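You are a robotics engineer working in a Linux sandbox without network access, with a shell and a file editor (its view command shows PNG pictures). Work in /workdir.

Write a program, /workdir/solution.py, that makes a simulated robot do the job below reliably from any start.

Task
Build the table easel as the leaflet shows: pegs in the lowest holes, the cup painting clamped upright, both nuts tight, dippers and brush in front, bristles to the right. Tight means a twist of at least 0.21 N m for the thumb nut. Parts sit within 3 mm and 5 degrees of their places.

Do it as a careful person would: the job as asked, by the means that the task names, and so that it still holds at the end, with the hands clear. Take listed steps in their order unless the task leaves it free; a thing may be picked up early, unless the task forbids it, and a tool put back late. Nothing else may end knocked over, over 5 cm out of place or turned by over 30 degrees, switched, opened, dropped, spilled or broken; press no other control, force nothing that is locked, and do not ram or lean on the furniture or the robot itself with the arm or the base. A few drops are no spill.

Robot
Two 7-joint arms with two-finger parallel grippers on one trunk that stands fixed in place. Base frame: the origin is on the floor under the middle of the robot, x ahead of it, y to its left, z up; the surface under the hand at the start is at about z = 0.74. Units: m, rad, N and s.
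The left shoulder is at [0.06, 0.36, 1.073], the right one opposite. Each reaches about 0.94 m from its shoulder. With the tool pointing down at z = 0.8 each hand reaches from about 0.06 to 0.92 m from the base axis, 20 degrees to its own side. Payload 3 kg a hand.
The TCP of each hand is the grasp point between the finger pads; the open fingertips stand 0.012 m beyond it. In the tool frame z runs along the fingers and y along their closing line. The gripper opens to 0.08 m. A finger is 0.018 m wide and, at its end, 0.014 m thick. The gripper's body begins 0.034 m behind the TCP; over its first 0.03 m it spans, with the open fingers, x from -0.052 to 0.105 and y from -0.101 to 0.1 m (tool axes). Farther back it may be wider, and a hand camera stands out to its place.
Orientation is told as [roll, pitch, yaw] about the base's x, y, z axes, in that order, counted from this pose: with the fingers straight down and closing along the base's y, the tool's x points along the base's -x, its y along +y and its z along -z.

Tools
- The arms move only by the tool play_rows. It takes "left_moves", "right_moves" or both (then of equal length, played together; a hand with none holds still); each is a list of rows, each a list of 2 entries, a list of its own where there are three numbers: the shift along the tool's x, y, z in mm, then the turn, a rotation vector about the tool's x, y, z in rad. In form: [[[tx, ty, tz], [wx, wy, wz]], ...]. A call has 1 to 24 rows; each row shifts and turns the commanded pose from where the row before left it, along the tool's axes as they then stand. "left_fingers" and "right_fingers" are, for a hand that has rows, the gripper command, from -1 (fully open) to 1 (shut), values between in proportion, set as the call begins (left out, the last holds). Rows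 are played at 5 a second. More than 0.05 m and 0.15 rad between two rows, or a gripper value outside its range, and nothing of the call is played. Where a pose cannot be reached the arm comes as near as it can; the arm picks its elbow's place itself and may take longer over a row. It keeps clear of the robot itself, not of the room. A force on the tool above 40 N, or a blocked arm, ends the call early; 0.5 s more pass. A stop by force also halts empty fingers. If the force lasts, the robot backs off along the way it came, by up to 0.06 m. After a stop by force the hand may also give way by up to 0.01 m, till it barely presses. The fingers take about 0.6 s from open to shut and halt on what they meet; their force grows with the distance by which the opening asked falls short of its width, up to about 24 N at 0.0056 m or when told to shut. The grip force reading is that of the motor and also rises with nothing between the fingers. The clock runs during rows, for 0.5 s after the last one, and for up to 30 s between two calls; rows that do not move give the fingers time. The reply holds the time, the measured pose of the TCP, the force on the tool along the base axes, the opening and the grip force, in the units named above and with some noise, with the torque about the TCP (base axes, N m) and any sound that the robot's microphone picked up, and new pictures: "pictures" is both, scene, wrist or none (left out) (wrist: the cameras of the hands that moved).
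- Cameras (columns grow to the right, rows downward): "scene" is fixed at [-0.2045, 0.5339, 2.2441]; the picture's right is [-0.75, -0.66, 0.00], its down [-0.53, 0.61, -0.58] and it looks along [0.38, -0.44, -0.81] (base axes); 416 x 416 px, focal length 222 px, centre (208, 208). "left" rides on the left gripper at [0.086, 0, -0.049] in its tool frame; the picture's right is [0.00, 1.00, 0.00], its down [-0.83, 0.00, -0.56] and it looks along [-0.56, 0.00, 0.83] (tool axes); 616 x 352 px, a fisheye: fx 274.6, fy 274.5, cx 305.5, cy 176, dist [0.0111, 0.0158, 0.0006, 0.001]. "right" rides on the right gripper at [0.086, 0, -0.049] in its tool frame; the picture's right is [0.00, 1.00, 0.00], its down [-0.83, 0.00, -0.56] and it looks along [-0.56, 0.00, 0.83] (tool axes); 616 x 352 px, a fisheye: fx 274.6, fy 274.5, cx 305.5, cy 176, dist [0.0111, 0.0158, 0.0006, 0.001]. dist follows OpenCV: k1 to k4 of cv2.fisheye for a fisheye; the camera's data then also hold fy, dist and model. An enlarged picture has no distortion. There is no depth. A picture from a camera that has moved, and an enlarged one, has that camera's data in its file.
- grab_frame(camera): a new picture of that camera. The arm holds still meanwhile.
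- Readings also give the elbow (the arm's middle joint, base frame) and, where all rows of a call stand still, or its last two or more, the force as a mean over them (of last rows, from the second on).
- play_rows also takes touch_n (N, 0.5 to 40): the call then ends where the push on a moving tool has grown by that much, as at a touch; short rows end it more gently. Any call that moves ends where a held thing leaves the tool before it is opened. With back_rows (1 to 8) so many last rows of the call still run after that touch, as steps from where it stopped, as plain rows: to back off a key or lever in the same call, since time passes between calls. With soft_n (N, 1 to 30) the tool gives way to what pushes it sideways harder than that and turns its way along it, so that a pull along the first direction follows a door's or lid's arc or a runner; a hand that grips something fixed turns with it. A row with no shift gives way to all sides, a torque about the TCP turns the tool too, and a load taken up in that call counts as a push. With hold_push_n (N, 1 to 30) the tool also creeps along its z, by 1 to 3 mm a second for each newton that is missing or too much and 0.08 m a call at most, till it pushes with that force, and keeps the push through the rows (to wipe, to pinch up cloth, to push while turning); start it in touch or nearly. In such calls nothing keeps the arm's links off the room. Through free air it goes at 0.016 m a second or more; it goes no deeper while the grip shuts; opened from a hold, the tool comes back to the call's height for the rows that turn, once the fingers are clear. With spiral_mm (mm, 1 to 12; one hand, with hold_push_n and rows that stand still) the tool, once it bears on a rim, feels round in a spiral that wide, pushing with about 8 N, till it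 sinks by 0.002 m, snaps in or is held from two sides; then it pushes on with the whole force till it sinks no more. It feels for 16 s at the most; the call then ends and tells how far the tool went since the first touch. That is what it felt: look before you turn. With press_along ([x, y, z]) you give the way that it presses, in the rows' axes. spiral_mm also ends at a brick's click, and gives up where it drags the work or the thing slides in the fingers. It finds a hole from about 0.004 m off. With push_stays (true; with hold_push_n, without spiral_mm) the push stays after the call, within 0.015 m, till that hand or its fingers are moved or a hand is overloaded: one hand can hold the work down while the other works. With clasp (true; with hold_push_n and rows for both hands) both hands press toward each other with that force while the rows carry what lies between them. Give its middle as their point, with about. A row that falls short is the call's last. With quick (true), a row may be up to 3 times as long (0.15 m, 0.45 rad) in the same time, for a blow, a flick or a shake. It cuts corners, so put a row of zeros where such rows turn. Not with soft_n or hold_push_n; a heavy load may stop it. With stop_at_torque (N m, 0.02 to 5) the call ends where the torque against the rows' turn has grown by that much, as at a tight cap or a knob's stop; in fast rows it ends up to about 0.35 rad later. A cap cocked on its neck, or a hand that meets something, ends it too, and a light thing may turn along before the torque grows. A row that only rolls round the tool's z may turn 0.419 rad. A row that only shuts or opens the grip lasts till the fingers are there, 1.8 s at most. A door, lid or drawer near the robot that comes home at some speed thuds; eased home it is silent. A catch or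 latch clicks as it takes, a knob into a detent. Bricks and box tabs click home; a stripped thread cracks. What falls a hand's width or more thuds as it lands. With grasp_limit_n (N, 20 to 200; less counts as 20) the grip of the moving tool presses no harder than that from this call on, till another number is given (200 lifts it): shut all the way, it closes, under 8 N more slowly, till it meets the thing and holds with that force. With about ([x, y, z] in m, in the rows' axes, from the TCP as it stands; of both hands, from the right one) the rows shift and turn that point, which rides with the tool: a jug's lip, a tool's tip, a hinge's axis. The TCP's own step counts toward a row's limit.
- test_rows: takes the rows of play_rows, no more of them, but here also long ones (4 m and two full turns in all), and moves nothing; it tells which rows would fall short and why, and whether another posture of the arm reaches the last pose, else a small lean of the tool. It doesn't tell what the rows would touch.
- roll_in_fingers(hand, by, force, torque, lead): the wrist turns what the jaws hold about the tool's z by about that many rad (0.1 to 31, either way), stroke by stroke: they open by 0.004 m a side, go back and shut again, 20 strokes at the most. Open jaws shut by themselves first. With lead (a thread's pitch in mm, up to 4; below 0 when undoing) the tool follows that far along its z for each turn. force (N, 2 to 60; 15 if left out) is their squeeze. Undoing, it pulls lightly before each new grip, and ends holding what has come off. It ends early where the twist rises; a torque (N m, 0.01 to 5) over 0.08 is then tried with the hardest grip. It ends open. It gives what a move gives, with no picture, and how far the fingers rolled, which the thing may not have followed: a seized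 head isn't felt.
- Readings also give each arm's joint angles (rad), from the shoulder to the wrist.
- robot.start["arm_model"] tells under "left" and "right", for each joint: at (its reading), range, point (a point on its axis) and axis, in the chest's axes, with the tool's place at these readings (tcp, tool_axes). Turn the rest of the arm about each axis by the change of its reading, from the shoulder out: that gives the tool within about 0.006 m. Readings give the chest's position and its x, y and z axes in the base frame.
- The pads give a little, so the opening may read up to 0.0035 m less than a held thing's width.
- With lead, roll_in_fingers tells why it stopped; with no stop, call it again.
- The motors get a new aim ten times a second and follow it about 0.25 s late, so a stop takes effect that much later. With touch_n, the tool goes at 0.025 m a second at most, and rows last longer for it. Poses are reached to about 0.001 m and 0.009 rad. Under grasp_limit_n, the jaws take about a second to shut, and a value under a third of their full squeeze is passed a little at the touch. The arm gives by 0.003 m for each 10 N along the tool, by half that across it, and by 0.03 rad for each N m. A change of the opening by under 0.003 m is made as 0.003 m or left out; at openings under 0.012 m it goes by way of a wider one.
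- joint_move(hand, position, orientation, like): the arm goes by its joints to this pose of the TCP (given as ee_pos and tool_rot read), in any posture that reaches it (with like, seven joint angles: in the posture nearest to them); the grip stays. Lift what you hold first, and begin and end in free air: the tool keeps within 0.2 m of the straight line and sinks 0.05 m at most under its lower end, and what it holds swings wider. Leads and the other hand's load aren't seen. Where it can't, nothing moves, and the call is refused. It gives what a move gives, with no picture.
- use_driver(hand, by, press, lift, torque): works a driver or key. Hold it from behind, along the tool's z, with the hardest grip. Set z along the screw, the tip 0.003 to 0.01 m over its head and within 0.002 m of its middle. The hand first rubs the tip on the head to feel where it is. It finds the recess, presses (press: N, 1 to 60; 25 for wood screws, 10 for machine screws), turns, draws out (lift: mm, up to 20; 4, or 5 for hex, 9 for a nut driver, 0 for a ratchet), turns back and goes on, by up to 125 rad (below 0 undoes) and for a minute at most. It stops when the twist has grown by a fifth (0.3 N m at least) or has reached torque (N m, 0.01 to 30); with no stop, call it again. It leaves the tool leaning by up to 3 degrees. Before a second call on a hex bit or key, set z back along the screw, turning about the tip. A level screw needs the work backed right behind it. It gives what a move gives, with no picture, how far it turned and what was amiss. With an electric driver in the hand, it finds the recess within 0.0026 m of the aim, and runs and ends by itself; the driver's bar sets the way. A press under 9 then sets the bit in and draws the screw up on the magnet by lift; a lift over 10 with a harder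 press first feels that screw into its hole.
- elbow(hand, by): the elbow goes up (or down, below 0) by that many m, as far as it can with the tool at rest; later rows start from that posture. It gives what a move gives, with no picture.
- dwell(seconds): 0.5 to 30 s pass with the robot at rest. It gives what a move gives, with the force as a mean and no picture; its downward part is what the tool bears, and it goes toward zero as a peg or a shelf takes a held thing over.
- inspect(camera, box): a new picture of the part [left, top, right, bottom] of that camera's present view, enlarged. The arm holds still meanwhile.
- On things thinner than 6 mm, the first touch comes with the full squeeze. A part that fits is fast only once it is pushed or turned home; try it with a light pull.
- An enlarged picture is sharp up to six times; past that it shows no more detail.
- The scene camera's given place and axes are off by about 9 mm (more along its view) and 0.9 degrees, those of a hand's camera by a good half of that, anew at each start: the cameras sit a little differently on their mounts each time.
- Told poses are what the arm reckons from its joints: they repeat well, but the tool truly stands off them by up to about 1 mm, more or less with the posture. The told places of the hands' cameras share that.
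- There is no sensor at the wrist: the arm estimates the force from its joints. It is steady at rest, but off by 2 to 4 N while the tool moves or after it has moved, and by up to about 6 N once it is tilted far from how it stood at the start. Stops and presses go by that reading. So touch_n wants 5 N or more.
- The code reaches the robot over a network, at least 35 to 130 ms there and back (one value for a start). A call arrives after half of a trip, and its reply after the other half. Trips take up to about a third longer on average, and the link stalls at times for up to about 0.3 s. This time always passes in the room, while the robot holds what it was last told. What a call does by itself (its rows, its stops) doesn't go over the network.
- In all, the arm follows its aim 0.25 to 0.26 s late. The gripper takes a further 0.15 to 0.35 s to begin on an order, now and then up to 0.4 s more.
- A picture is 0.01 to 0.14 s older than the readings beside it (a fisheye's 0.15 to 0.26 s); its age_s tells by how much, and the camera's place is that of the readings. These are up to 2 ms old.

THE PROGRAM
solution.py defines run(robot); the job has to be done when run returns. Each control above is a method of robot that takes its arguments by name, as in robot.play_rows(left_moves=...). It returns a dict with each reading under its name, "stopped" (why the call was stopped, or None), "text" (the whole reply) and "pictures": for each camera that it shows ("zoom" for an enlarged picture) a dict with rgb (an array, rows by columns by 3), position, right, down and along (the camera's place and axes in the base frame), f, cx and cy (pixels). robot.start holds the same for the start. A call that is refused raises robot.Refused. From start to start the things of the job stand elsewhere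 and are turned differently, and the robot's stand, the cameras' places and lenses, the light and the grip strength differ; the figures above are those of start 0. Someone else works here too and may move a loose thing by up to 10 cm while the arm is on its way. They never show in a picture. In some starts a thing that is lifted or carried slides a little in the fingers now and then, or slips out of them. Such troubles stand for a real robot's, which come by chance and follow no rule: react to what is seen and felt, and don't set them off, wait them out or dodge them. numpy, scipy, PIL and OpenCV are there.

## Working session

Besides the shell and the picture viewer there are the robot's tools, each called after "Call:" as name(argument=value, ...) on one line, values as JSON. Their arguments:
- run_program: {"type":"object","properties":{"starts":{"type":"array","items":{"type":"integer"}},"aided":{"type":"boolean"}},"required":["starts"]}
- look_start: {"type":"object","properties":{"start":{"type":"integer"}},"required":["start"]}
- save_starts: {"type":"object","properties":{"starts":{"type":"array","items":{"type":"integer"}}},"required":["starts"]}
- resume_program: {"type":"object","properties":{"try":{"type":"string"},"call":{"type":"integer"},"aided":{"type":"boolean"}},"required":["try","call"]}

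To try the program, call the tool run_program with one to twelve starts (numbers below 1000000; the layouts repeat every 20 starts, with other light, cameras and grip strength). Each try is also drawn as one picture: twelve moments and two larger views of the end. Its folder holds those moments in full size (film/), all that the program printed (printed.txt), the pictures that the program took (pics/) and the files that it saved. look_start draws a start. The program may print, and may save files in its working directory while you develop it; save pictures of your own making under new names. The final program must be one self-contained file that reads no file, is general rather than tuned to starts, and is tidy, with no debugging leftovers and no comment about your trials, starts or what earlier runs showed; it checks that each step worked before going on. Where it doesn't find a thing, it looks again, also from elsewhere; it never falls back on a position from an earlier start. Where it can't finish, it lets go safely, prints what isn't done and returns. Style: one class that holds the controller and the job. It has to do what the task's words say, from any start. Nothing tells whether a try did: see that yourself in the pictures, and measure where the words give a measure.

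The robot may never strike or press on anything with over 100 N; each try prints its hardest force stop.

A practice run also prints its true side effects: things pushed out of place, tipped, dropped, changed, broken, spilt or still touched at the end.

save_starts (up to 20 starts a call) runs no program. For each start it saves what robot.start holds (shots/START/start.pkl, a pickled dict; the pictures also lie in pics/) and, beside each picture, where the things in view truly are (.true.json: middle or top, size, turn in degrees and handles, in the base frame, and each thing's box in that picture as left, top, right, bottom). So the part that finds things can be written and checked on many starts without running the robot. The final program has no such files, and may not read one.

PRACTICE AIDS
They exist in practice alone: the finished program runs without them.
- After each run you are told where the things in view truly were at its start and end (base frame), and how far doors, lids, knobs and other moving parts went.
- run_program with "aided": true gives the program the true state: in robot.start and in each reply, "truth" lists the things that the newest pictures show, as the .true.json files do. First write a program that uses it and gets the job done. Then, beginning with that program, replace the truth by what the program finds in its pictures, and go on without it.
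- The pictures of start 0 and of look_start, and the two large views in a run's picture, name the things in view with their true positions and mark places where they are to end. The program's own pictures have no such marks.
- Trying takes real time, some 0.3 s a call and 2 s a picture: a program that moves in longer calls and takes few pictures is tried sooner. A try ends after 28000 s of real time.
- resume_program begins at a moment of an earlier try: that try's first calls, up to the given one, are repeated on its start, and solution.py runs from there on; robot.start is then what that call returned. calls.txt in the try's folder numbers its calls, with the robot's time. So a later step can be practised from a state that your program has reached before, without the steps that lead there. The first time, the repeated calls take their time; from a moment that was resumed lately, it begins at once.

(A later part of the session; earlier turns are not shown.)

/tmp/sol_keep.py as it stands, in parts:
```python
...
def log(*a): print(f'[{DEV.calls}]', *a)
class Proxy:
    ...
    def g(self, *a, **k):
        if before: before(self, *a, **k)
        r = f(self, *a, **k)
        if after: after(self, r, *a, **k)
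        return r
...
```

Call:
run_program(starts=[5,13,9,22,36,20])

```text
start 5: the program ran to its end; ended at 493 s after 249 calls; force stops 0; side effects: none; picture: runs/039_start5/film.png
truly, at the start (base frame, m): easel foot middle [0.683, 0.085, 0.771], turned 94.0 degrees; easel upright middle [0.849, 0.479, 0.877], turned -88.0 degrees; ledge peg middle [0.798, -0.084, 0.768], turned -88.0 degrees; thick washer middle [0.802, -0.214, 0.763], turned -88.0 degrees; small steel dipper middle [0.719, -0.199, 0.767], turned 2.0 degrees; easel upright middle [0.853, 0.379, 0.877], turned -88.0 degrees; ledge peg middle [0.8, -0.144, 0.768], turned -88.0 degrees; thick washer middle [0.805, -0.273, 0.763], turned -88.0 degrees; small steel dipper middle [0.72, -0.277, 0.767], turned -88.0 degrees; dark easel ledge middle [0.621, 0.45, 0.763], turned 98.0 degrees; small cup painting middle [0.886, -0.18, 0.817], turned -88.0 degrees; easel clamp bar middle [0.713, 0.408, 0.761], turned -88.0 degrees; easel head rail middle [0.793, 0.498, 0.758], turned -77.0 degrees; black study brush middle [0.636, -0.18, 0.768], turned -88.0 degrees; thumb nut middle [0.712, -0.087, 0.76], turned -88.0 degrees; thumb nut middle [0.715, -0.147, 0.76], turned -88.0 degrees
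truly, at the end (base frame, m): easel foot middle [0.661, 0.103, 0.771], turned -59.0 degrees; easel upright middle [0.638, 0.206, 0.878], turned 121.0 degrees; ledge peg middle [0.737, 0.032, 0.801], turned -58.0 degrees; thick washer middle [0.802, -0.214, 0.763], turned -88.0 degrees; small steel dipper middle [0.719, -0.199, 0.767], turned 2.0 degrees; easel upright middle [0.742, 0.036, 0.878], turned -59.0 degrees; ledge peg middle [0.632, 0.203, 0.801], turned -59.0 degrees; thick washer middle [0.805, -0.273, 0.763], turned -88.0 degrees; small steel dipper middle [0.72, -0.277, 0.767], turned -88.0 degrees; dark easel ledge middle [0.681, 0.115, 0.818], turned -59.0 degrees; small cup painting middle [0.673, 0.111, 0.876], turned -59.0 degrees; easel clamp bar middle [0.713, 0.408, 0.761], turned -88.0 degrees; easel head rail middle [0.793, 0.498, 0.758], turned -77.0 degrees; black study brush middle [0.636, -0.18, 0.768], turned -88.0 degrees; thumb nut middle [0.712, -0.087, 0.76], turned -88.0 degrees; thumb nut middle [0.715, -0.147, 0.76], turned -88.0 degrees
e 0.76 n 407 change [-0.05  0.1   0.32  0.16  0.23  0.03]
[240]    fit v50 CLAMP score 0.76 n 407 change [ 0.06  1.64 -0.17  0.35  0.08  0.03]
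[240] found clamp [549.72 387.31 755.58] [  16.63   -4.21 -179.83]
[240] TAKE clamp left 2.9 [551.12 377.23 774.2 ] [ 4.71 26.55 92.28] opening 61
[241]    went [(549, 424, 1034), (555, 402, 823)] left tcp [555. 402. 823.] tw 119 lean 0.42 elbow [ 249.  404. 1336.] side -6 q [-0.26  0.38  0.07  2.27  0.63  0.76  0.89] t 474.9 dq 0.01
[242]    fit v51 CLAMP score 0.36 n 230 change [-0.54  0.85 -2.18  0.41 -0.39 -1.06]
[242]    obs clamp [549.72 387.31 755.58] [  16.63   -4.21 -179.83]
[242] !!! Trying again: the clamp is not where it was.
[242] === STATE trouble robot time 474.9 real 652
[243]    went [(555, 402, 823), (528, 307, 1034)] left tcp [ 528.  307. 1034.] tw 122 lean 0.16 elbow [  88.  358. 1398.] side -1 q [ 0.07 -0.17 -0.    2.36  0.19  0.99  1.26] t 476.8 dq 0.01
[244]    detect [0.71 0.71 0.71 0.71 0.7  0.68]
[244]    fit v52 CLAMP score 0.71 n 437 change [ 0.01 -5.04  0.45  0.27 -0.16  0.02]
[244]    fit v52 CLAMP score 0.71 n 437 change [ 0.   -0.22 -0.25 -0.08 -0.01 -0.01]
[244]    detect [0.71 0.7  0.7  0.7  0.7  0.7 ]
[244]    fit v52 CLAMP score 0.71 n 437 change [ 0.01 -2.88  0.54 -0.1   0.12 -0.01]
[244]    fit v52 CLAMP score 0.71 n 437 change [ 0.02 -0.07  0.07 -0.24 -0.22 -0.04]
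[244] found clamp [549.73 303.25 751.55] [-12.82  -2.78  -0.01]
[244] TAKE clamp left 1.5 [548.86 291.95 769.48] [  2.85 -12.8  -90.64] opening 61
[245]    went [(528, 307, 1034), (546, 304, 823)] left tcp [547. 304. 823.] tw -44 lean 0.22 elbow [ 232.  351. 1350.] side -5 q [ 0.    0.3   0.11  2.44  0.53  0.38 -1.97] t 487.6 dq 0.0
[246]    fit v53 CLAMP score 0.38 n 211 change [ 2.31 -3.02 -2.56  1.41  0.18 -0.69]
[246]    obs clamp [549.73 303.25 751.55] [-12.82  -2.78  -0.01]
[246] !!! Giving up: the clamp is not where it was. Not done: clamp, rail, right washer, left washer, right nut, left nut, right dipper, left dipper, brush.
[246] === STATE trouble robot time 487.6 real 668
[247]    went [(547, 304, 823), (410, 403, 1123)] left tcp [ 410.  404. 1123.] tw 38 lean 0.01 elbow [ -65.  344. 1374.] side -0 q [-0.13 -0.65  0.    2.55  0.01  1.25 -0.13] t 491.1 dq 0.01
[248]    went [(410, -403, 1123), (410, -403, 1123)] right tcp [ 410. -403. 1123.] tw -38 lean 0.00 elbow [ -65. -347. 1374.] side -2 q [-0.11 -0.65 -0.01  2.55 -0.01  1.24 -0.12] t 491.9 dq 0.01
[249]    fingers right 80.0 79.9 0.2 F [ 0.9  0.4 -3.2]

start 13: the program ran to its end; ended at 379 s after 223 calls; force stops 0; side effects: none; picture: runs/039_start13/film.png
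truly, at the start (base frame, m): easel foot middle [0.793, 0.029, 0.771], turned 178.0 degrees; easel upright middle [0.875, 0.382, 0.877], turned -91.0 degrees; ledge peg middle [0.795, -0.177, 0.768], turned -91.0 degrees; thick washer middle [0.793, -0.307, 0.763], turned -91.0 degrees; small steel dipper middle [0.721, -0.312, 0.767], turned 96.0 degrees; easel upright middle [0.874, 0.282, 0.877], turned -91.0 degrees; ledge peg middle [0.794, -0.237, 0.768], turned -91.0 degrees; thick washer middle [0.792, -0.367, 0.763], turned -91.0 degrees; small steel dipper middle [0.707, -0.366, 0.767], turned -91.0 degrees; dark easel ledge middle [0.648, 0.319, 0.763], turned -91.0 degrees; small cup painting middle [0.878, -0.278, 0.817], turned -91.0 degrees; easel clamp bar middle [0.72, 0.344, 0.761], turned 86.0 degrees; easel head rail middle [0.807, 0.318, 0.758], turned -91.0 degrees; black study brush middle [0.628, -0.266, 0.768], turned -91.0 degrees; thumb nut middle [0.719, -0.162, 0.76], turned -60.0 degrees; thumb nut middle [0.709, -0.236, 0.76], turned -91.0 degrees
truly, at the end (base frame, m): easel foot middle [0.672, 0.035, 0.771], turned -76.0 degrees; easel upright middle [0.682, 0.14, 0.877], turned -76.0 degrees; ledge peg middle [0.724, -0.056, 0.801], turned -76.0 degrees; thick washer middle [0.793, -0.307, 0.763], turned -91.0 degrees; small steel dipper middle [0.721, -0.312, 0.767], turned 96.0 degrees; easel upright middle [0.731, -0.054, 0.877], turned -76.0 degrees; ledge peg middle [0.673, 0.138, 0.801], turned -76.0 degrees; thick washer middle [0.792, -0.367, 0.763], turned -91.0 degrees; small steel dipper middle [0.707, -0.366, 0.767], turned -91.0 degrees; dark easel ledge middle [0.648, 0.319, 0.763], turned -91.0 degrees;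 small cup painting middle [0.878, -0.278, 0.817], turned -91.0 degrees; easel clamp bar middle [0.721, 0.344, 0.761], turned 86.0 degrees; easel head rail middle [0.807, 0.318, 0.758], turned -91.0 degrees; black study brush middle [0.628, -0.266, 0.768], turned -91.0 degrees; thumb nut middle [0.719, -0.162, 0.76], turned -60.0 degrees; thumb nut middle [0.709, -0.236, 0.76], turned -91.0 degrees
side the ledge.
[211] === STATE trouble robot time 361.5 real 487
[212]    went [(647, 292, 835), (648, 352, 1044)] left tcp [ 648.  352. 1045.] tw -38 lean 0.32 elbow [ 192.  345. 1371.] side 2 q [ 0.13  0.16 -0.02  1.94 -0.37  1.1  -1.3 ] t 363.0 dq 0.01
[213]    fingers left 80.0 80.0 0.1 F [ 0.9 -1.1  1.5]
[214]    detect [0.89 0.71 0.54 0.48 0.47 0.46]
[214]    fit v45 LEDGE score 0.51 n 454 change [ 0.6  -0.03 -0.77  0.49 -1.92 -0.05]
[214]    fit v45 LEDGE score 0.45 n 459 change [ 0.31  0.12 -0.46  0.32 -1.15  0.04]
[214] found ledge [649.15 318.29 750.33] [-1.53 -2.13 -0.22]
[214] TAKE ledge left 17.0 [648.07 290.98 776.55] [  2.13  -1.53 -90.28] opening 66
[215]    went [(648, 352, 1044), (646, 292, 831)] left tcp [646. 292. 832.] tw -39 lean 0.02 elbow [ 278.  341. 1315.] side 4 q [ 0.07  0.48  0.04  2.1   0.01  0.52 -1.49] t 367.3 dq 0.03
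[216]    fit v46 LEDGE score 0.90 n 331 change [-0.62  0.72  2.52  1.24  1.87  0.16]
[216]    obs ledge [648.8  318.49 750.95] [-0.42 -0.96 -0.09]
[217]    play left {'left_fingers': -0.6499999999999999} to [647.82 290.89 806.64] err [0.18 0.21 0.66] [2.45 1.18 2.65] F [ 1.8  0.2 -0.6] w 66.0
[218]    >> play_rows stopped in row 9 (left hand): the force on the tool changed by as much as was asked; the commanded pose now lies on the row's line, as far along as the tool got
[218]    STOP stopped in row 9 (left hand): the force on the tool changed by as much as was asked; the commanded pose now lies on the row's line, as far along as the tool got
[218]    play left {'touch_n': 7} to [648.32 290.67 776.65] err [0.48 0.53 4.85] [-1.55  1.18  2.66] F [-0.6 -0.8  2.5] w 66.0
[219]    play left {} to [647.79 291.54 836.49] err [ 0.11 -0.14 -0.19] [ 4.  0. -0.] F [ 0.2 -0.9 -1.3] w 66.0
[219] !!! Giving up: the fingers met something beside the ledge. Not done: ledge, painting, clamp, rail, right washer, left washer, right nut, left nut, right dipper, left dipper, brush.
[219] === STATE trouble robot time 372.6 real 501
[220]    went [(648, 291, 836), (410, 403, 1123)] left tcp [ 410.  404. 1124.] tw 38 lean 0.00 elbow [ -65.  343. 1374.] side -2 q [-0.13 -0.65  0.01  2.55  0.01  1.25 -0.13] t 375.2 dq 0.01
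[221]    fingers left 80.0 80.0 0.1 F [-1.2 -0.8  0. ]
[222]    went [(410, -403, 1123), (410, -403, 1123)] right tcp [ 410. -403. 1123.] tw -38 lean 0.00 elbow [ -65. -344. 1374.] side 1 q [-0.13 -0.65  0.    2.55  0.    1.24 -0.12] t 377.2 dq 0.0
[223]    fingers right 80.0 79.60000000000001 0.2 F [ 0.   1.8 -0.1]

start 9: the program ran to its end; ended at 1220 s after 504 calls; force stops 0; side effects: none; picture: runs/039_start9/film.png
truly, at the start (base frame, m): easel foot middle [0.699, 0.11, 0.771], turned 0.0 degrees; easel upright middle [0.868, 0.475, 0.877], turned -90.0 degrees; ledge peg middle [0.794, -0.085, 0.768], turned -90.0 degrees; thick washer middle [0.794, -0.215, 0.763], turned -90.0 degrees; small steel dipper middle [0.709, -0.215, 0.767], turned -90.0 degrees; easel upright middle [0.868, 0.375, 0.877], turned -90.0 degrees; ledge peg middle [0.794, -0.145, 0.768], turned -90.0 degrees; thick washer middle [0.794, -0.275, 0.763], turned -90.0 degrees; small steel dipper middle [0.709, -0.275, 0.767], turned -90.0 degrees; dark easel ledge middle [0.627, 0.386, 0.763], turned 80.0 degrees; small cup painting middle [0.879, -0.185, 0.817], turned -90.0 degrees; easel clamp bar middle [0.73, 0.41, 0.761], turned -90.0 degrees; easel head rail middle [0.801, 0.41, 0.758], turned -90.0 degrees; black study brush middle [0.629, -0.176, 0.768], turned -90.0 degrees; thumb nut middle [0.709, -0.085, 0.76], turned -90.0 degrees; thumb nut middle [0.728, -0.164, 0.76], turned -14.0 degrees
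truly, at the end (base frame, m): easel foot middle [0.666, 0.107, 0.771], turned -60.0 degrees; easel upright middle [0.647, 0.211, 0.877], turned 120.0 degrees; ledge peg middle [0.74, 0.035, 0.801], turned -60.0 degrees; thick washer middle [0.747, 0.038, 0.984], turned -74.0 degrees; small steel dipper middle [0.66, 0.058, 0.773], turned -45.0 degrees; easel upright middle [0.747, 0.038, 0.877], turned -60.0 degrees; ledge peg middle [0.639, 0.207, 0.801], turned -62.0 degrees; thick washer middle [0.647, 0.211, 0.984], turned -74.0 degrees; small steel dipper middle [0.62, 0.127, 0.773], turned -90.0 degrees; dark easel ledge middle [0.687, 0.12, 0.818], turned -60.0 degrees; small cup painting middle [0.683, 0.118, 0.876], turned -60.0 degrees; easel clamp bar middle [0.69, 0.12, 0.944], turned -60.0 degrees; easel head rail middle [0.697, 0.125, 0.977], turned -60.0 degrees; black study brush middle [0.608, 0.073, 0.79], turned -60.0 degrees; thumb nut middle [0.647, 0.211, 0.994], turned -129.0 degrees; thumb nut middle [0.747, 0.038, 0.994], turned -96.0 degrees
89]    fit v92 FOOT score 0.73 n 644 change [-0.11 -0.72  0.43 -0.01  0.21  0.04]
[489]    obs brush [611.63  74.05 788.86] [-0.18 -0.06 29.91]
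[489]    obs foot [667.18 106.81 751.85] [ 0.05 -0.06 30.11]
[489]   off seat [ 2.55 -0.45 -1.43 -0.23 -0.01 -0.19]
[489] === STATE brush robot time 1192.8 real 2009
[489]    gap [3.6  2.49 1.38] off [-0.2   0.27 -0.08]
[490]    went [(578, -91, 914), (666, 20, 1024)] right tcp [ 666.   20. 1024.] tw -0 lean 0.14 elbow [ 250. -249. 1315.] side 2 q [ 0.53  0.48  0.01  1.55  0.16  0.98 -0.85] t 1195.2 dq 0.02
[491]    fit v93 PAINTING score 0.83 n 118 change [-0.65  1.53  0.   -0.67 -1.29 -0.14]
[491]    fit v93 LEDGE score 0.59 n 379 change [-1.62  0.1  -0.57  0.15  0.2  -0.22]
[491]    obs painting [683.87 117.84 811.12] [-0.15 -2.61 30.49]
[491]    obs ledge [689.62 119.52 807.2 ] [ 0.26 -3.12 30.28]
[493]    went [(607, -18, 1024), (623, 83, 938)] right tcp [624.  82. 938.] tw -51 lean 0.13 elbow [ 217. -180. 1296.] side 36 q [ 0.93  0.57 -0.21  2.03  0.32 -0.27 -0.08] t 1199.5 dq 0.09
[494]    fingers right 0 0.0 29.0 F [ 1.8 -2.5  1.9]
[495]    play right {} to [651.96  99.35 907.23] err [0.14 0.35 0.27] [ 1.08 -0.36 -2.02] F [ 0.3 -1.8  1.7] w 0.0
[496]    slide right {'touch_n': 12} by [17.09  9.8   0.17] left [-0.11 -0.1  -0.63] F [ 0.3 -2.1  1.4] w 0.0
[497]    play right {} to [623.44  82.66 937.77] err [-0.04  0.54  0.23] [-5.04  0.65  3.4 ] F [ 0.3 -1.7  1.4] w 0.0
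[497]    gap [3.61 2.48 1.38] off [0.41 1.47 0.23]
[499]    went [(623, 83, 1020), (642, 30, 1024)] right tcp [ 643.   29. 1024.] tw -17 lean 0.09 elbow [ 232. -250. 1328.] side 2 q [ 0.57  0.42  0.    1.66  0.11  0.9  -0.54] t 1212.6 dq 0.01
[500]    fingers right 80.0 80.0 0.0 F [ 0.5 -1.6  1. ]
[501]    fit v94 PAINTING score 0.95 n 111 change [-1.02 -0.46  0.    0.14  2.84  0.56]
[501]    fit v94 LEDGE score 0.65 n 350 change [-1.34  0.02 -0.16 -0.09  1.   -0.07]
[501]    obs painting [683.8  117.43 811.11] [-0.04  1.23 30.55]
[501]    obs ledge [689.42 119.52 807.17] [ 0.25 -2.56 30.26]
The easel is built.
[502]    went [(410, 403, 1123), (410, 403, 1123)] left tcp [ 410.  403. 1123.] tw 38 lean 0.00 elbow [ -64.  345. 1375.] side 0 q [-0.12 -0.65  0.    2.54  0.    1.25 -0.12] t 1215.3 dq 0.0
[503]    fingers left 80.0 80.0 0.1 F [ 0.3 -0.7  0.6]
[504]    went [(642, 29, 1024), (410, -403, 1123)] right tcp [ 410. -403. 1123.] tw -38 lean 0.00 elbow [ -66. -345. 1374.] side -0 q [-0.12 -0.65 -0.    2.55 -0.    1.24 -0.12] t 1219.5 dq 0.0

start 22: the program ran to its end; ended at 224 s after 126 calls; force stops 0; side effects: easel foot is still touched; picture: runs/039_start22/film.png
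truly, at the start (base frame, m): easel foot middle [0.795, -0.076, 0.771], turned 82.0 degrees; easel upright middle [0.884, 0.305, 0.877], turned -90.0 degrees; ledge peg middle [0.812, -0.255, 0.768], turned -90.0 degrees; thick washer middle [0.811, -0.385, 0.763], turned -90.0 degrees; small steel dipper middle [0.737, -0.365, 0.767], turned 15.0 degrees; easel upright middle [0.885, 0.205, 0.877], turned -90.0 degrees; ledge peg middle [0.812, -0.315, 0.768], turned -90.0 degrees; thick washer middle [0.812, -0.445, 0.763], turned -90.0 degrees; small steel dipper middle [0.727, -0.446, 0.767], turned -90.0 degrees; dark easel ledge middle [0.594, 0.204, 0.761], turned -72.0 degrees; small cup painting middle [0.896, -0.355, 0.817], turned -90.0 degrees; easel clamp bar middle [0.746, 0.24, 0.761], turned -90.0 degrees; easel head rail middle [0.817, 0.24, 0.758], turned -90.0 degrees; black study brush middle [0.646, -0.346, 0.768], turned -90.0 degrees; thumb nut middle [0.735, -0.272, 0.76], turned -169.0 degrees; thumb nut middle [0.726, -0.316, 0.76], turned -90.0 degrees
truly, at the end (base frame, m): easel foot middle [0.439, -0.404, 1.124], turned -90.0 degrees; easel upright middle [0.884, 0.305, 0.877], turned -90.0 degrees; ledge peg middle [0.811, -0.255, 0.768], turned -90.0 degrees; thick washer middle [0.811, -0.385, 0.763], turned -90.0 degrees; small steel dipper middle [0.737, -0.365, 0.767], turned 15.0 degrees; easel upright middle [0.885, 0.205, 0.877], turned -90.0 degrees; ledge peg middle [0.812, -0.315, 0.768], turned -90.0 degrees; thick washer middle [0.812, -0.445, 0.763], turned -90.0 degrees; small steel dipper middle [0.727, -0.446, 0.767], turned -90.0 degrees; dark easel ledge middle [0.594, 0.204, 0.761], turned -72.0 degrees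; small cup painting middle [0.896, -0.355, 0.817], turned -90.0 degrees; easel clamp bar middle [0.746, 0.24, 0.761], turned -90.0 degrees; easel head rail middle [0.817, 0.24, 0.758], turned -90.0 degrees; black study brush middle [0.646, -0.346, 0.768], turned -90.0 degrees; thumb nut middle [0.735, -0.272, 0.76], turned -169.0 degrees; thumb nut middle [0.726, -0.316, 0.76], turned -90.0 degrees
 [-0.31 -0.17 -5.72] F [ 1.8  0.7 -1.6] w 42.1
[118]    slide right {} by [2.21 0.51 2.14] left [0.81 0.21 0.44] F [ 0.5  1.  -3.7] w 42.1
[119]    >> play_rows stopped in row 5 (right hand): the force on the tool changed by as much as was asked; the commanded pose now lies on the row's line, as far along as the tool got
[119]    STOP stopped in row 5 (right hand): the force on the tool changed by as much as was asked; the commanded pose now lies on the row's line, as far along as the tool got
[119]    slide right {'touch_n': 6} by [ 0.79  0.2  -7.36] left [-0.01 -0.4  -5.56] F [ 1.7 -0.3 -2.3] w 42.1
[120]    slide right {} by [-0.91 -1.96  2.24] left [0.39 0.44 0.44] F [ 0.7  1.7 -4.6] w 42.1
[121]    >> play_rows stopped in row 6 (right hand): the force on the tool changed by as much as was asked; the commanded pose now lies on the row's line, as far along as the tool got
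[121]    STOP stopped in row 6 (right hand): the force on the tool changed by as much as was asked; the commanded pose now lies on the row's line, as far along as the tool got
[121]    slide right {'touch_n': 6} by [ 0.36  0.4  -7.29] left [-0.24  0.   -5.59] F [-0.3  0.8 -2.1] w 42.1
[122]    slide right {} by [-0.86  2.46  2.14] left [0.14 0.16 0.54] F [ 1.2  1.2 -4.8] w 42.1
[123]    >> play_rows stopped in row 8 (right hand): the force on the tool changed by as much as was asked; the commanded pose now lies on the row's line, as far along as the tool got
[123]    STOP stopped in row 8 (right hand): the force on the tool changed by as much as was asked; the commanded pose now lies on the row's line, as far along as the tool got
[123]    slide right {'touch_n': 6} by [ 0.09  0.21 -7.19] left [-0.01  0.11 -5.59] F [ 1.1  1.4 -4. ] w 42.1
[124]    slide right {} by [ 0.33 -1.07  8.21] left [-0.07  0.43  0.41] F [-0.2 -1.5 -5.3] w 42.1
[124] !!! Giving up: the foot stopped 6 mm short. Not done: foot, right upright, left upright, right peg, left peg, ledge, painting, clamp, rail, right washer, left washer, right nut, left nut, right dipper, left dipper, brush.
[124] === STATE trouble robot time 218.3 real 361
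[125]    went [(615, 281, 1034), (410, 403, 1123)] left tcp [ 410.  403. 1124.] tw 38 lean 0.00 elbow [ -65.  348. 1374.] side 4 q [-0.1  -0.65 -0.02  2.54 -0.01  1.25 -0.12] t 220.5 dq 0.02
[126]    went [(651, -53, 788), (410, -403, 1123)] right tcp [ 410. -404. 1122.] tw -38 lean 0.00 elbow [ -66. -346. 1374.] side -2 q [-0.12 -0.65 -0.    2.55 -0.01  1.24 -0.12] t 223.9 dq 0.01

start 36: the program ran to its end; ended at 1227 s after 513 calls; force stops 0; side effects: none; picture: runs/039_start36/film.png
truly, at the start (base frame, m): easel foot middle [0.696, -0.136, 0.771], turned -24.0 degrees; easel upright middle [0.894, 0.259, 0.877], turned -95.0 degrees; ledge peg middle [0.773, -0.293, 0.768], turned -95.0 degrees; thick washer middle [0.761, -0.422, 0.763], turned -95.0 degrees; small steel dipper middle [0.677, -0.415, 0.767], turned -95.0 degrees; easel upright middle [0.886, 0.159, 0.877], turned -95.0 degrees; ledge peg middle [0.768, -0.352, 0.768], turned -95.0 degrees; thick washer middle [0.756, -0.482, 0.763], turned -95.0 degrees; small steel dipper middle [0.672, -0.475, 0.767], turned -95.0 degrees; dark easel ledge middle [0.615, 0.301, 0.761], turned 87.0 degrees; small cup painting middle [0.849, -0.399, 0.817], turned -95.0 degrees; easel clamp bar middle [0.75, 0.273, 0.761], turned 81.0 degrees; easel head rail middle [0.822, 0.2, 0.758], turned -95.0 degrees; black study brush middle [0.6, -0.368, 0.768], turned -95.0 degrees; thumb nut middle [0.688, -0.285, 0.76], turned -95.0 degrees; thumb nut middle [0.683, -0.345, 0.76], turned -95.0 degrees
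truly, at the end (base frame, m): easel foot middle [0.669, -0.012, 0.771], turned -95.0 degrees; easel upright middle [0.712, 0.085, 0.878], turned -95.0 degrees; ledge peg middle [0.688, -0.114, 0.801], turned -94.0 degrees; thick washer middle [0.694, -0.115, 0.984], turned -16.0 degrees; small steel dipper middle [0.644, 0.03, 0.773], turned -57.0 degrees; easel upright middle [0.695, -0.115, 0.878], turned -95.0 degrees; ledge peg middle [0.704, 0.085, 0.8], turned -94.0 degrees; thick washer middle [0.711, 0.084, 0.984], turned -60.0 degrees; small steel dipper middle [0.636, -0.049, 0.773], turned -130.0 degrees; dark easel ledge middle [0.693, -0.014, 0.818], turned -95.0 degrees; small cup painting middle [0.685, -0.012, 0.876], turned -95.0 degrees; easel clamp bar middle [0.694, -0.014, 0.943], turned -95.0 degrees; easel head rail middle [0.703, -0.015, 0.977], turned -95.0 degrees; black study brush middle [0.602, -0.008, 0.79], turned -95.0 degrees; thumb nut middle [0.694, -0.115, 0.994], turned -77.0 degrees; thumb nut middle [0.711, 0.085, 0.994], turned -61.0 degrees
[ 0.4 -1.4  0.5] w 8.0
[500]    >> play_rows stopped in row 7 (right hand): the force on the tool changed by as much as was asked; the commanded pose now lies on the row's line, as far along as the tool got
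[500]    STOP stopped in row 7 (right hand): the force on the tool changed by as much as was asked; the commanded pose now lies on the row's line, as far along as the tool got
[500]    slide right {'touch_n': 7.0} by [ 0.15 -0.26 -5.52] left [ 0.15 -0.06 -5.42] F [ 0.4 -2.   0.3] w 8.0
[501]    fingers right 19 19.0 0.0 F [ 0.4 -2.1  0.2]
[502]    slide right {} by [ 0.05 -0.03 30.08] left [-0.35  0.27 -0.32] F [ 0.9 -2.7 -0.4] w 19.0
[502]    gap [2.84 2.27 3.  ] off [0. 0. 0.]
[505]    went [(465, -99, 827), (410, -403, 820), (534, -179, 915)] right tcp [ 534. -179.  915.] tw -2 lean 0.31 elbow [ 159. -322. 1382.] side 14 q [ 0.27  0.07  0.12  2.51  0.93  0.32 -1.52] t 1214.5 dq 0.08
[506]    fingers right 80.0 80.19999999999999 0.0 F [ 0.8 -3.3  2. ]
[507]    fit v94 BRUSH score 0.75 n 177 change [ 1.97  4.18 -0.86  1.01  0.24  0.5 ]
[507]    fit v94 FOOT score 0.80 n 450 change [1.19 1.31 0.19 0.14 0.08 0.07]
[507]    obs brush [603.28  -6.   790.77] [ 0.56 -0.05 -4.71]
[507]    obs foot [669.72 -12.47 752.06] [-0.02 -0.05 -4.95]
[507]   off seat [0.28 0.7  0.28 0.58 0.   0.24]
[507] === STATE brush robot time 1215.9 real 1985
[507]    gap [4.07 1.63 1.38] off [-0.09  1.27  1.  ]
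[508]    went [(656, -88, 1023), (410, 403, 1123)] left tcp [ 410.  403. 1123.] tw 38 lean 0.00 elbow [ -65.  345. 1374.] side 0 q [-0.12 -0.65  0.    2.55  0.    1.24 -0.12] t 1221.4 dq 0.0
[509]    went [(534, -179, 915), (610, -156, 959)] right tcp [ 610. -155.  959.] tw -3 lean 0.50 elbow [ 187. -323. 1371.] side 14 q [ 0.2   0.16  0.14  2.28  1.28  0.44 -1.85] t 1222.7 dq 0.09
[510]    fit v95 PAINTING score 0.69 n 131 change [-0.66  2.09 -0.   -0.07  0.34 -0.1 ]
[510]    fit v95 LEDGE score 0.62 n 374 change [ 0.18  2.33  0.37  1.01 -0.03  0.07]
[510]    obs painting [688.8  -12.23 810.95] [-0.65 -1.49 -5.2 ]
[510]    obs ledge [695.61 -14.39 806.35] [-0.01 -3.47 -4.98]
The easel is built.
[511]    went [(410, 403, 1123), (410, 403, 1123)] left tcp [ 410.  403. 1123.] tw 38 lean 0.00 elbow [ -64.  345. 1375.] side 0 q [-0.12 -0.65  0.    2.55  0.    1.24 -0.12] t 1223.8 dq 0.0
[512]    went [(610, -156, 959), (410, -403, 1123)] right tcp [ 410. -404. 1123.] tw -38 lean 0.00 elbow [ -65. -344. 1374.] side 1 q [-0.13 -0.65  0.    2.55  0.    1.25 -0.13] t 1227.0 dq 0.0

start 20: the program ran to its end; ended at 213 s after 110 calls; force stops 0; side effects: easel foot is still touched; picture: runs/039_start20/film.png
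truly, at the start (base frame, m): easel foot middle [0.7, 0.122, 0.771], turned -139.0 degrees; easel upright middle [0.878, 0.465, 0.877], turned -90.0 degrees; ledge peg middle [0.802, -0.095, 0.768], turned -90.0 degrees; thick washer middle [0.801, -0.225, 0.763], turned -90.0 degrees; small steel dipper middle [0.714, -0.233, 0.767], turned -11.0 degrees; easel upright middle [0.878, 0.365, 0.877], turned -90.0 degrees; ledge peg middle [0.802, -0.155, 0.768], turned -90.0 degrees; thick washer middle [0.801, -0.285, 0.763], turned -90.0 degrees; small steel dipper middle [0.716, -0.284, 0.767], turned -90.0 degrees; dark easel ledge middle [0.624, 0.485, 0.763], turned -106.0 degrees; small cup painting middle [0.886, -0.195, 0.817], turned -90.0 degrees; easel clamp bar middle [0.739, 0.401, 0.761], turned -90.0 degrees; easel head rail middle [0.811, 0.4, 0.758], turned -90.0 degrees; black study brush middle [0.636, -0.184, 0.768], turned -90.0 degrees; thumb nut middle [0.716, -0.094, 0.76], turned -90.0 degrees; thumb nut middle [0.716, -0.154, 0.76], turned -90.0 degrees
truly, at the end (base frame, m): easel foot middle [0.44, 0.403, 1.118], turned -90.0 degrees; easel upright middle [0.878, 0.465, 0.877], turned -90.0 degrees; ledge peg middle [0.802, -0.095, 0.768], turned -90.0 degrees; thick washer middle [0.801, -0.225, 0.763], turned -90.0 degrees; small steel dipper middle [0.714, -0.233, 0.767], turned -11.0 degrees; easel upright middle [0.878, 0.365, 0.877], turned -90.0 degrees; ledge peg middle [0.802, -0.155, 0.768], turned -90.0 degrees; thick washer middle [0.801, -0.285, 0.763], turned -90.0 degrees; small steel dipper middle [0.716, -0.284, 0.767], turned -90.0 degrees; dark easel ledge middle [0.624, 0.485, 0.763], turned -106.0 degrees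; small cup painting middle [0.886, -0.195, 0.817], turned -90.0 degrees; easel clamp bar middle [0.739, 0.401, 0.761], turned -90.0 degrees; easel head rail middle [0.811, 0.4, 0.758], turned -90.0 degrees; black study brush middle [0.636, -0.184, 0.768], turned -90.0 degrees; thumb nut middle [0.717, -0.094, 0.76], turned -90.0 degrees; thumb nut middle [0.716, -0.154, 0.76], turned -90.0 degrees
left [-0.32  0.03 -0.4 ] F [ 0.   1.  -5.6] w 43.9
[101] !!! Trying again: the foot stopped 3 mm short.
[101] === STATE trouble robot time 197.7 real 313
[101] PUT foot
[102]    >> joint_move head pan, tilt: [0.284, 0.822]
[102]    went [(646, 81, 788), (646, 81, 803)] left tcp [646.  81. 802.] tw 100 lean 0.00 elbow [ 297.  244. 1266.] side -3 q [ 0.46  0.68 -0.02  1.81  0.02  0.64  0.95] t 198.6 dq 0.02
[103]    >> play_rows head pan, tilt: [0.284, 0.822]
[103]    play left {} to [646.01  80.85 787.74] err [-0.01 -0.15  0.66] [1.57 3.38 3.24] F [ 0.5  0.  -3.7] w 43.9
[104]    >> play_rows head pan, tilt: [0.284, 0.822]
[104]    play left {} to [646.01  80.85 785.74] err [-0.11  0.05  0.36] [1.57 3.38 3.24] F [ 0.4  0.4 -4.3] w 43.9
[105]    >> play_rows head pan, tilt: [0.284, 0.822]
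[105]    slide left {} by [-0.01  0.11 -4.14] left [ 0.49 -0.29  0.46] F [ 0.1  1.7 -2.5] w 43.9
[106]    >> play_rows head pan, tilt: [0.284, 0.822]
[106]    slide left {'touch_n': 6} by [ 0.49 -0.29 -7.54] left [-1.01  0.51 -2.84] F [-0.6  1.   4.8] w 43.9
[107]    >> play_rows head pan, tilt: [0.284, 0.822]
[107]    >> play_rows stopped in row 5 (left hand): the force on the tool changed by as much as was asked; the commanded pose now lies on the row's line, as far along as the tool got
[107]    STOP stopped in row 5 (left hand): the force on the tool changed by as much as was asked; the commanded pose now lies on the row's line, as far along as the tool got
[107]    slide left {'touch_n': 7.0} by [-0.98  0.51 -8.54] left [ 0.02  0.61 -8.84] F [-0.3  0.6  3.1] w 43.9
[108]    >> play_rows head pan, tilt: [0.284, 0.822]
[108]    slide left {} by [-0.01  0.67 10.66] left [ 0.19 -0.03 -0.34] F [ 0.6  0.7 -6. ] w 43.9
[108] !!! Giving up: the foot stopped 3 mm short. Not done: foot, right upright, left upright, right peg, left peg, ledge, painting, clamp, rail, right washer, left washer, right nut, left nut, right dipper, left dipper, brush.
[108] === STATE trouble robot time 207.4 real 329
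[109]    >> joint_move head pan, tilt: [0.284, 0.822]
[109]    went [(646, 81, 788), (410, 403, 1123)] left tcp [ 410.  403. 1123.] tw 38 lean 0.00 elbow [ -65.  344. 1374.] side -0 q [-0.13 -0.65  0.    2.55  0.01  1.25 -0.13] t 210.4 dq 0.0
[110]    >> joint_move head pan, tilt: [0.284, 0.822]
[110]    went [(628, -219, 1014), (410, -403, 1123)] right tcp [ 410. -403. 1123.] tw -38 lean 0.00 elbow [ -66. -345. 1374.] side -0 q [-0.12 -0.65 -0.    2.55 -0.    1.24 -0.13] t 212.5 dq 0.01
```

```bash
tail -5 /tmp/load.txt; sed -n 3,6p /tmp/load.txt
```

```text
09:02:10 0.00 0.02 0.15 2/135 6344 513 4.3 python3.13 2.7 python3.13 0.3 kdamond.0 0.2 python3.13
09:03:10 0.06 0.03 0.14 1/135 6354 516 4.2 python3.13 2.6 python3.13 0.3 kdamond.0 0.2 python3.13
09:04:10 0.02 0.02 0.13 1/135 6364 511 4.2 python3.13 2.6 python3.13 0.3 kdamond.0 0.2 python3.13
09:05:10 0.04 0.03 0.13 1/137 6376 510 4.2 python3.13 2.5 python3.13 0.3 kdamond.0 0.2 python3.13
09:06:10 0.09 0.04 0.12 2/134 6387 452 2.6 python3.13 0.3 kdamond.0 0.2 python3.13 0.2 process_api
08:34:09 3.66 1.37 0.66 7/157 6010 865 29.2 python3.13 24.2 python3.13 23.3 python3.13 22.9 python3.13
08:35:09 2.81 1.63 0.80 3/157 6022 905 35.3 python3.13 26.4 python3.13 24.5 python3.13 23.7 python3.13
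08:36:09 1.03 1.33 0.75 3/157 6032 885 25.2 python3.13 19.7 python3.13 17.8 python3.13 17.5 python3.13
08:37:09 0.38 1.09 0.70 3/157 6042 892 20.1 python3.13 15.8 python3.13 14.0 python3.13 13.8 python3.13
```

```bash
cd /workdir; pkill -f "sleep 60"; pkill -f "while true"; cat > dev/g.sh <<'E'
#!/bin/bash
# g.sh RUN_start from-regex n [exclude] [width]
d=$(ls -d /workdir/runs/$1*/ | tail -1); f=$d/log.txt; [ -f $f ] || f=$d/printed.txt
awk "/$2/{f=1} f" $f | grep -v -E "${4:-NOTHING}" | grep -v -E '>> play_rows stopped|head pan|=== STATE trouble' | sed -E 's/ elbow .* t ([0-9.]+) dq/ t \1 dq/; s/went .* (left|right) tcp/went \1/; s/the force on the tool changed by.*/touch/; s/  +/ /g' | cut -c1-${5:-170} | head -$3
E
chmod +x dev/g.sh; for s in 22 20; do dev/g.sh 039_start$s 'TAKE foot' 22; echo; done; grep -h -E '!!!' runs/039_start{9,36,5,13}/printed.txt; grep -h "off seat" runs/039_start{9,36}/printed.txt
```

```text
[32] TAKE foot right 4.2 [825.96 -79.57 772.3 ] [ 0.01 20.02 172.42] opening 61
[33] went right [807. -77. 823.] tw 106 lean 0.18 t 81.0 dq 0.05
[34] fit v15 FOOT score 0.82 n 569 change [-0.39 0.96 1.75 -0.07 0.31 0.08]
[34] obs foot [796.4 -76.47 751.77] [ -0.07 0.37 172.49]
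[35] play right {'right_fingers': -0.5249999999999999} to [815.65 -79.07 801.09] err [ 0.05 -0.13 0.71] [0.59 2.57 3.77] F [-0.5 -0.3 0.2] w 61.1
[36] play right {'touch_n': 7} to [826.01 -80.4 772.96] err [ 0.59 -0.1 1.14] [1.29 2.57 1.9 ] F [-0.3 2.3 0. ] w 61.1
[37] fingers right 0 46.300000000000004 30.4 F [-0.1 -2.4 1.3]
[38] play right {} to [826.01 -80.4 802.96] err [ 0.89 -0.1 0.84] [-1.71 4.57 1.9 ] F [ 1.1 1. -4.7] w 44.5
[38] PUT foot
[41] went right [652. -53. 803.] tw -55 lean 0.07 t 96.7 dq 0.02
[42] play right {} to [651.64 -53.36 788.03] err [-0.04 0.96 0.67] [ -2.33 -14.91 -0.94] F [-1.5 0.4 0. ] w 44.5
[43] play right {} to [651.64 -53.36 786.03] err [0.06 0.86 0.57] [ -2.33 -16.91 -0.95] F [-1.4 -1.3 -0.9] w 44.5
[44] slide right {} by [ 0.09 -0.8 -5.67] left [-0.41 -0. 0.43] F [-1.4 0.9 0.3] w 44.5
[45] STOP stopped in row 4 (right hand): touch
[45] slide right {'touch_n': 6} by [-0.38 -0.26 -7.31] left [-0.58 -0.16 -6.91] F [-0.3 0.2 -1.6] w 42.1
[46] slide right {} by [-1.98 -0.14 1.42] left [0.92 0.16 0.92] F [ 0.1 0.2 -3.6] w 42.1
[47] STOP stopped in row 6 (right hand): touch
[47] slide right {'touch_n': 6} by [ 0.87 0.22 -6.88] left [ 0.77 0.12 -6.18] F [ 1.7 1.3 -2.6] w 42.1
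[48] slide right {} by [3.33 0.67 1.75] left [ 0.73 -0.03 0.25] F [ 1. 1. -5.1] w 42.1
[49] STOP stopped in row 6 (right hand): touch
[49] slide right {'touch_n': 6} by [ 0.71 -0. -7.69] left [-0.39 -0. -6.29] F [ 0.7 1.2 -4.4] w 42.1
[50] slide right {} by [-1.3 -1.59 1.65] left [ 0.1 -0.09 0.05] F [ 0.2 -0.9 -5.2] w 42.1

[31] TAKE foot left 0.4 [680.54 144.7 772.2 ] [ 0.02 -0.02 -49.53] opening 61
[32] went left [680. 144. 827.] tw 15 lean 0.00 t 85.8 dq 0.02
[33] fit v15 FOOT score 0.78 n 639 change [ 0.39 -0.1 0.67 0.09 -0.1 0.15]
[33] obs foot [700.18 121.54 751.4 ] [ 0.11 -0.08 -49.38]
[34] play left {'left_fingers': -0.5249999999999999} to [680.53 144.31 802.36] err [0.07 0.29 0.24] [-0.48 1.75 0.89] F [0.7 1.5 2.3] w 61.1
[35] play left {'touch_n': 7} to [680.6 144.31 772.36] err [-0.3 0.39 0.74] [1.52 1.75 0.89] F [0.1 0.9 1.1] w 61.1
[36] fingers left 0 44.2 32.7 F [0.1 0.1 1. ]
[37] play left {} to [680.6 144.31 802.36] err [-0.1 0.59 0.34] [ 3.52 0.75 -0.11] F [ 0.3 1.6 -6. ] w 44.2
[37] PUT foot
[39] went left [646. 81. 803.] tw 100 lean 0.01 t 97.6 dq 0.01
[40] play left {} to [646.01 80.85 787.74] err [0.39 0.05 0.36] [ 2.58 -3.64 -2.74] F [-0.1 1.4 -4.2] w 43.9
[41] play left {} to [646.01 80.85 785.74] err [-0.11 0.25 -0.34] [ 0.58 -3.64 -2.74] F [-0.2 1. -3.4] w 43.9
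[42] slide left {} by [ 0.24 -0.39 -3.9 ] left [ 0.04 -0.09 0. ] F [-0.5 2.6 -3.9] w 43.9
[43] STOP stopped in row 9 (left hand): touch
[43] slide left {'touch_n': 6} by [ 0.04 -0.11 -8. ] left [-0.66 -0.11 -3.8 ] F [-0.9 0.5 -1.1] w 43.9
[44] slide left {} by [-1.7 -0.77 3.74] left [ 1. -0.27 0.34] F [ 0.9 1.1 -5.9] w 43.9
[45] STOP stopped in row 7 (left hand): touch
[45] slide left {'touch_n': 6} by [ 0.88 -0.3 -6.79] left [-0.62 0. -3.19] F [ 0.6 1.4 -0.9] w 43.9
[46] slide left {} by [1.77 1.17 4.4 ] left [ 0.37 0.57 -0. ] F [ 0.3 1. -5.7] w 43.9
[47] STOP stopped in row 7 (left hand): touch
[47] slide left {'touch_n': 6} by [ 0.35 0.56 -7.87] left [-0.55 0.06 -3.57] F [ 0.6 1.4 -3.1] w 43.9
[48] slide left {} by [-1.02 -1.7 4.3 ] left [ 0.38 -0.2 0.2 ] F [ 0.9 0.9 -6.1] w 43.9

[380] !!! Trying again: the left nut is not where it was.
[107] !!! Trying again: the left upright sits 6 mm off.
[381] !!! Trying again: the left nut is not where it was.
[451] !!! Trying again: the left dipper slipped out of the fingers.
[226] !!! Trying again: the clamp is not where it was.
[230] !!! Trying again: the clamp is not where it was.
[234] !!! Trying again: the clamp is not where it was.
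[238] !!! Trying again: the clamp is not where it was.
[242] !!! Trying again: the clamp is not where it was.
[246] !!! Giving up: the clamp is not where it was. Not done: clamp, rail, right washer, left washer, right nut, left nut, right dipper, left dipper, brush.
[179] !!! Trying again: the fingers met something beside the ledge.
[187] !!! Trying again: the fingers met something beside the ledge.
[195] !!! Trying again: the fingers met something beside the ledge.
[203] !!! Trying again: the fingers met something beside the ledge.
[211] !!! Trying again: the fingers met something beside the ledge.
[219] !!! Giving up: the fingers met something beside the ledge. Not done: ledge, painting, clamp, rail, right washer, left washer, right nut, left nut, right dipper, left dipper, brush.
[78]   off seat [ 0.37 -0.21  0.79  0.3  -0.18  0.11]
[105]   off seat [ 0.06  0.51  0.65 -0.6   0.41 -0.01]
[135]   off seat [-0.05 -0.1  -0.7   0.09 -0.99 -0.26]
[170]   off seat [-0.35  0.27 -0.61  0.02 -1.05 -0.39]
[196]   off seat [ 1.08 -0.18 -1.25  0.18 -2.33  0.24]
[223]   off seat [-0.73  1.38  0.18  0.64 -1.89  0.48]
[262]   off seat [ 0.28 -1.54  0.07  0.05  2.91  0.25]
[292]   off seat [ 0.46 -1.11 -0.78 -0.21 -1.34  0.34]
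[314]   off seat [ 0.62 -0.46  0.08  0.03  0.38 -0.  ]
[340]   off seat [ 0.2   0.19 -0.28  0.03 -0.2  -0.  ]
[377]   off seat [ 0.75  0.87 -0.21  0.42  0.5   0.  ]
[417]   off seat [ 0.23  0.22 -0.05  0.37 -0.33 -0.01]
[439]   off seat [-0.13  0.35 -0.04 -0.12 -0.27 -0.  ]
[462]   off seat [-0.02  0.05  0.09 -0.22 -0.22  0.  ]
[489]   off seat [ 2.55 -0.45 -1.43 -0.23 -0.01 -0.19]
[77]   off seat [ 0.03  0.11  0.47 -0.    0.12 -0.23]
[109]   off seat [-0.15 -0.86 -0.02 -0.42  0.06  0.17]
[144]   off seat [-0.23  0.17 -0.63 -0.   -1.75 -0.16]
[174]   off seat [-0.24 -0.12 -0.51  0.04 -1.14 -0.22]
[202]   off seat [ 0.9  -0.2  -1.88 -0.36 -1.08 -0.36]
[225]   off seat [-0.12  0.69  0.62 -0.1  -0.69  0.03]
[265]   off seat [ 0.17 -0.78 -1.08 -0.22  2.97 -0.13]
[295]   off seat [ 0.14 -0.14 -0.79 -0.2  -0.73 -0.12]
[319]   off seat [-0.43  0.57  0.09 -0.21 -0.03 -0.  ]
[343]   off seat [-0.57 -0.22 -0.09  0.21 -0.02 -0.  ]
[378]   off seat [ 0.81 -0.41  0.47 -0.4   0.45 -0.  ]
[419]   off seat [ 0.49  0.27 -0.21  0.26  0.14  0.  ]
[443]   off seat [ 0.11  0.18  0.06 -0.31 -0.35  0.  ]
[477]   off seat [ 0.38  0.21  0.31 -0.12  0.03 -0.  ]
[507]   off seat [0.28 0.7  0.28 0.58 0.   0.24]
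```

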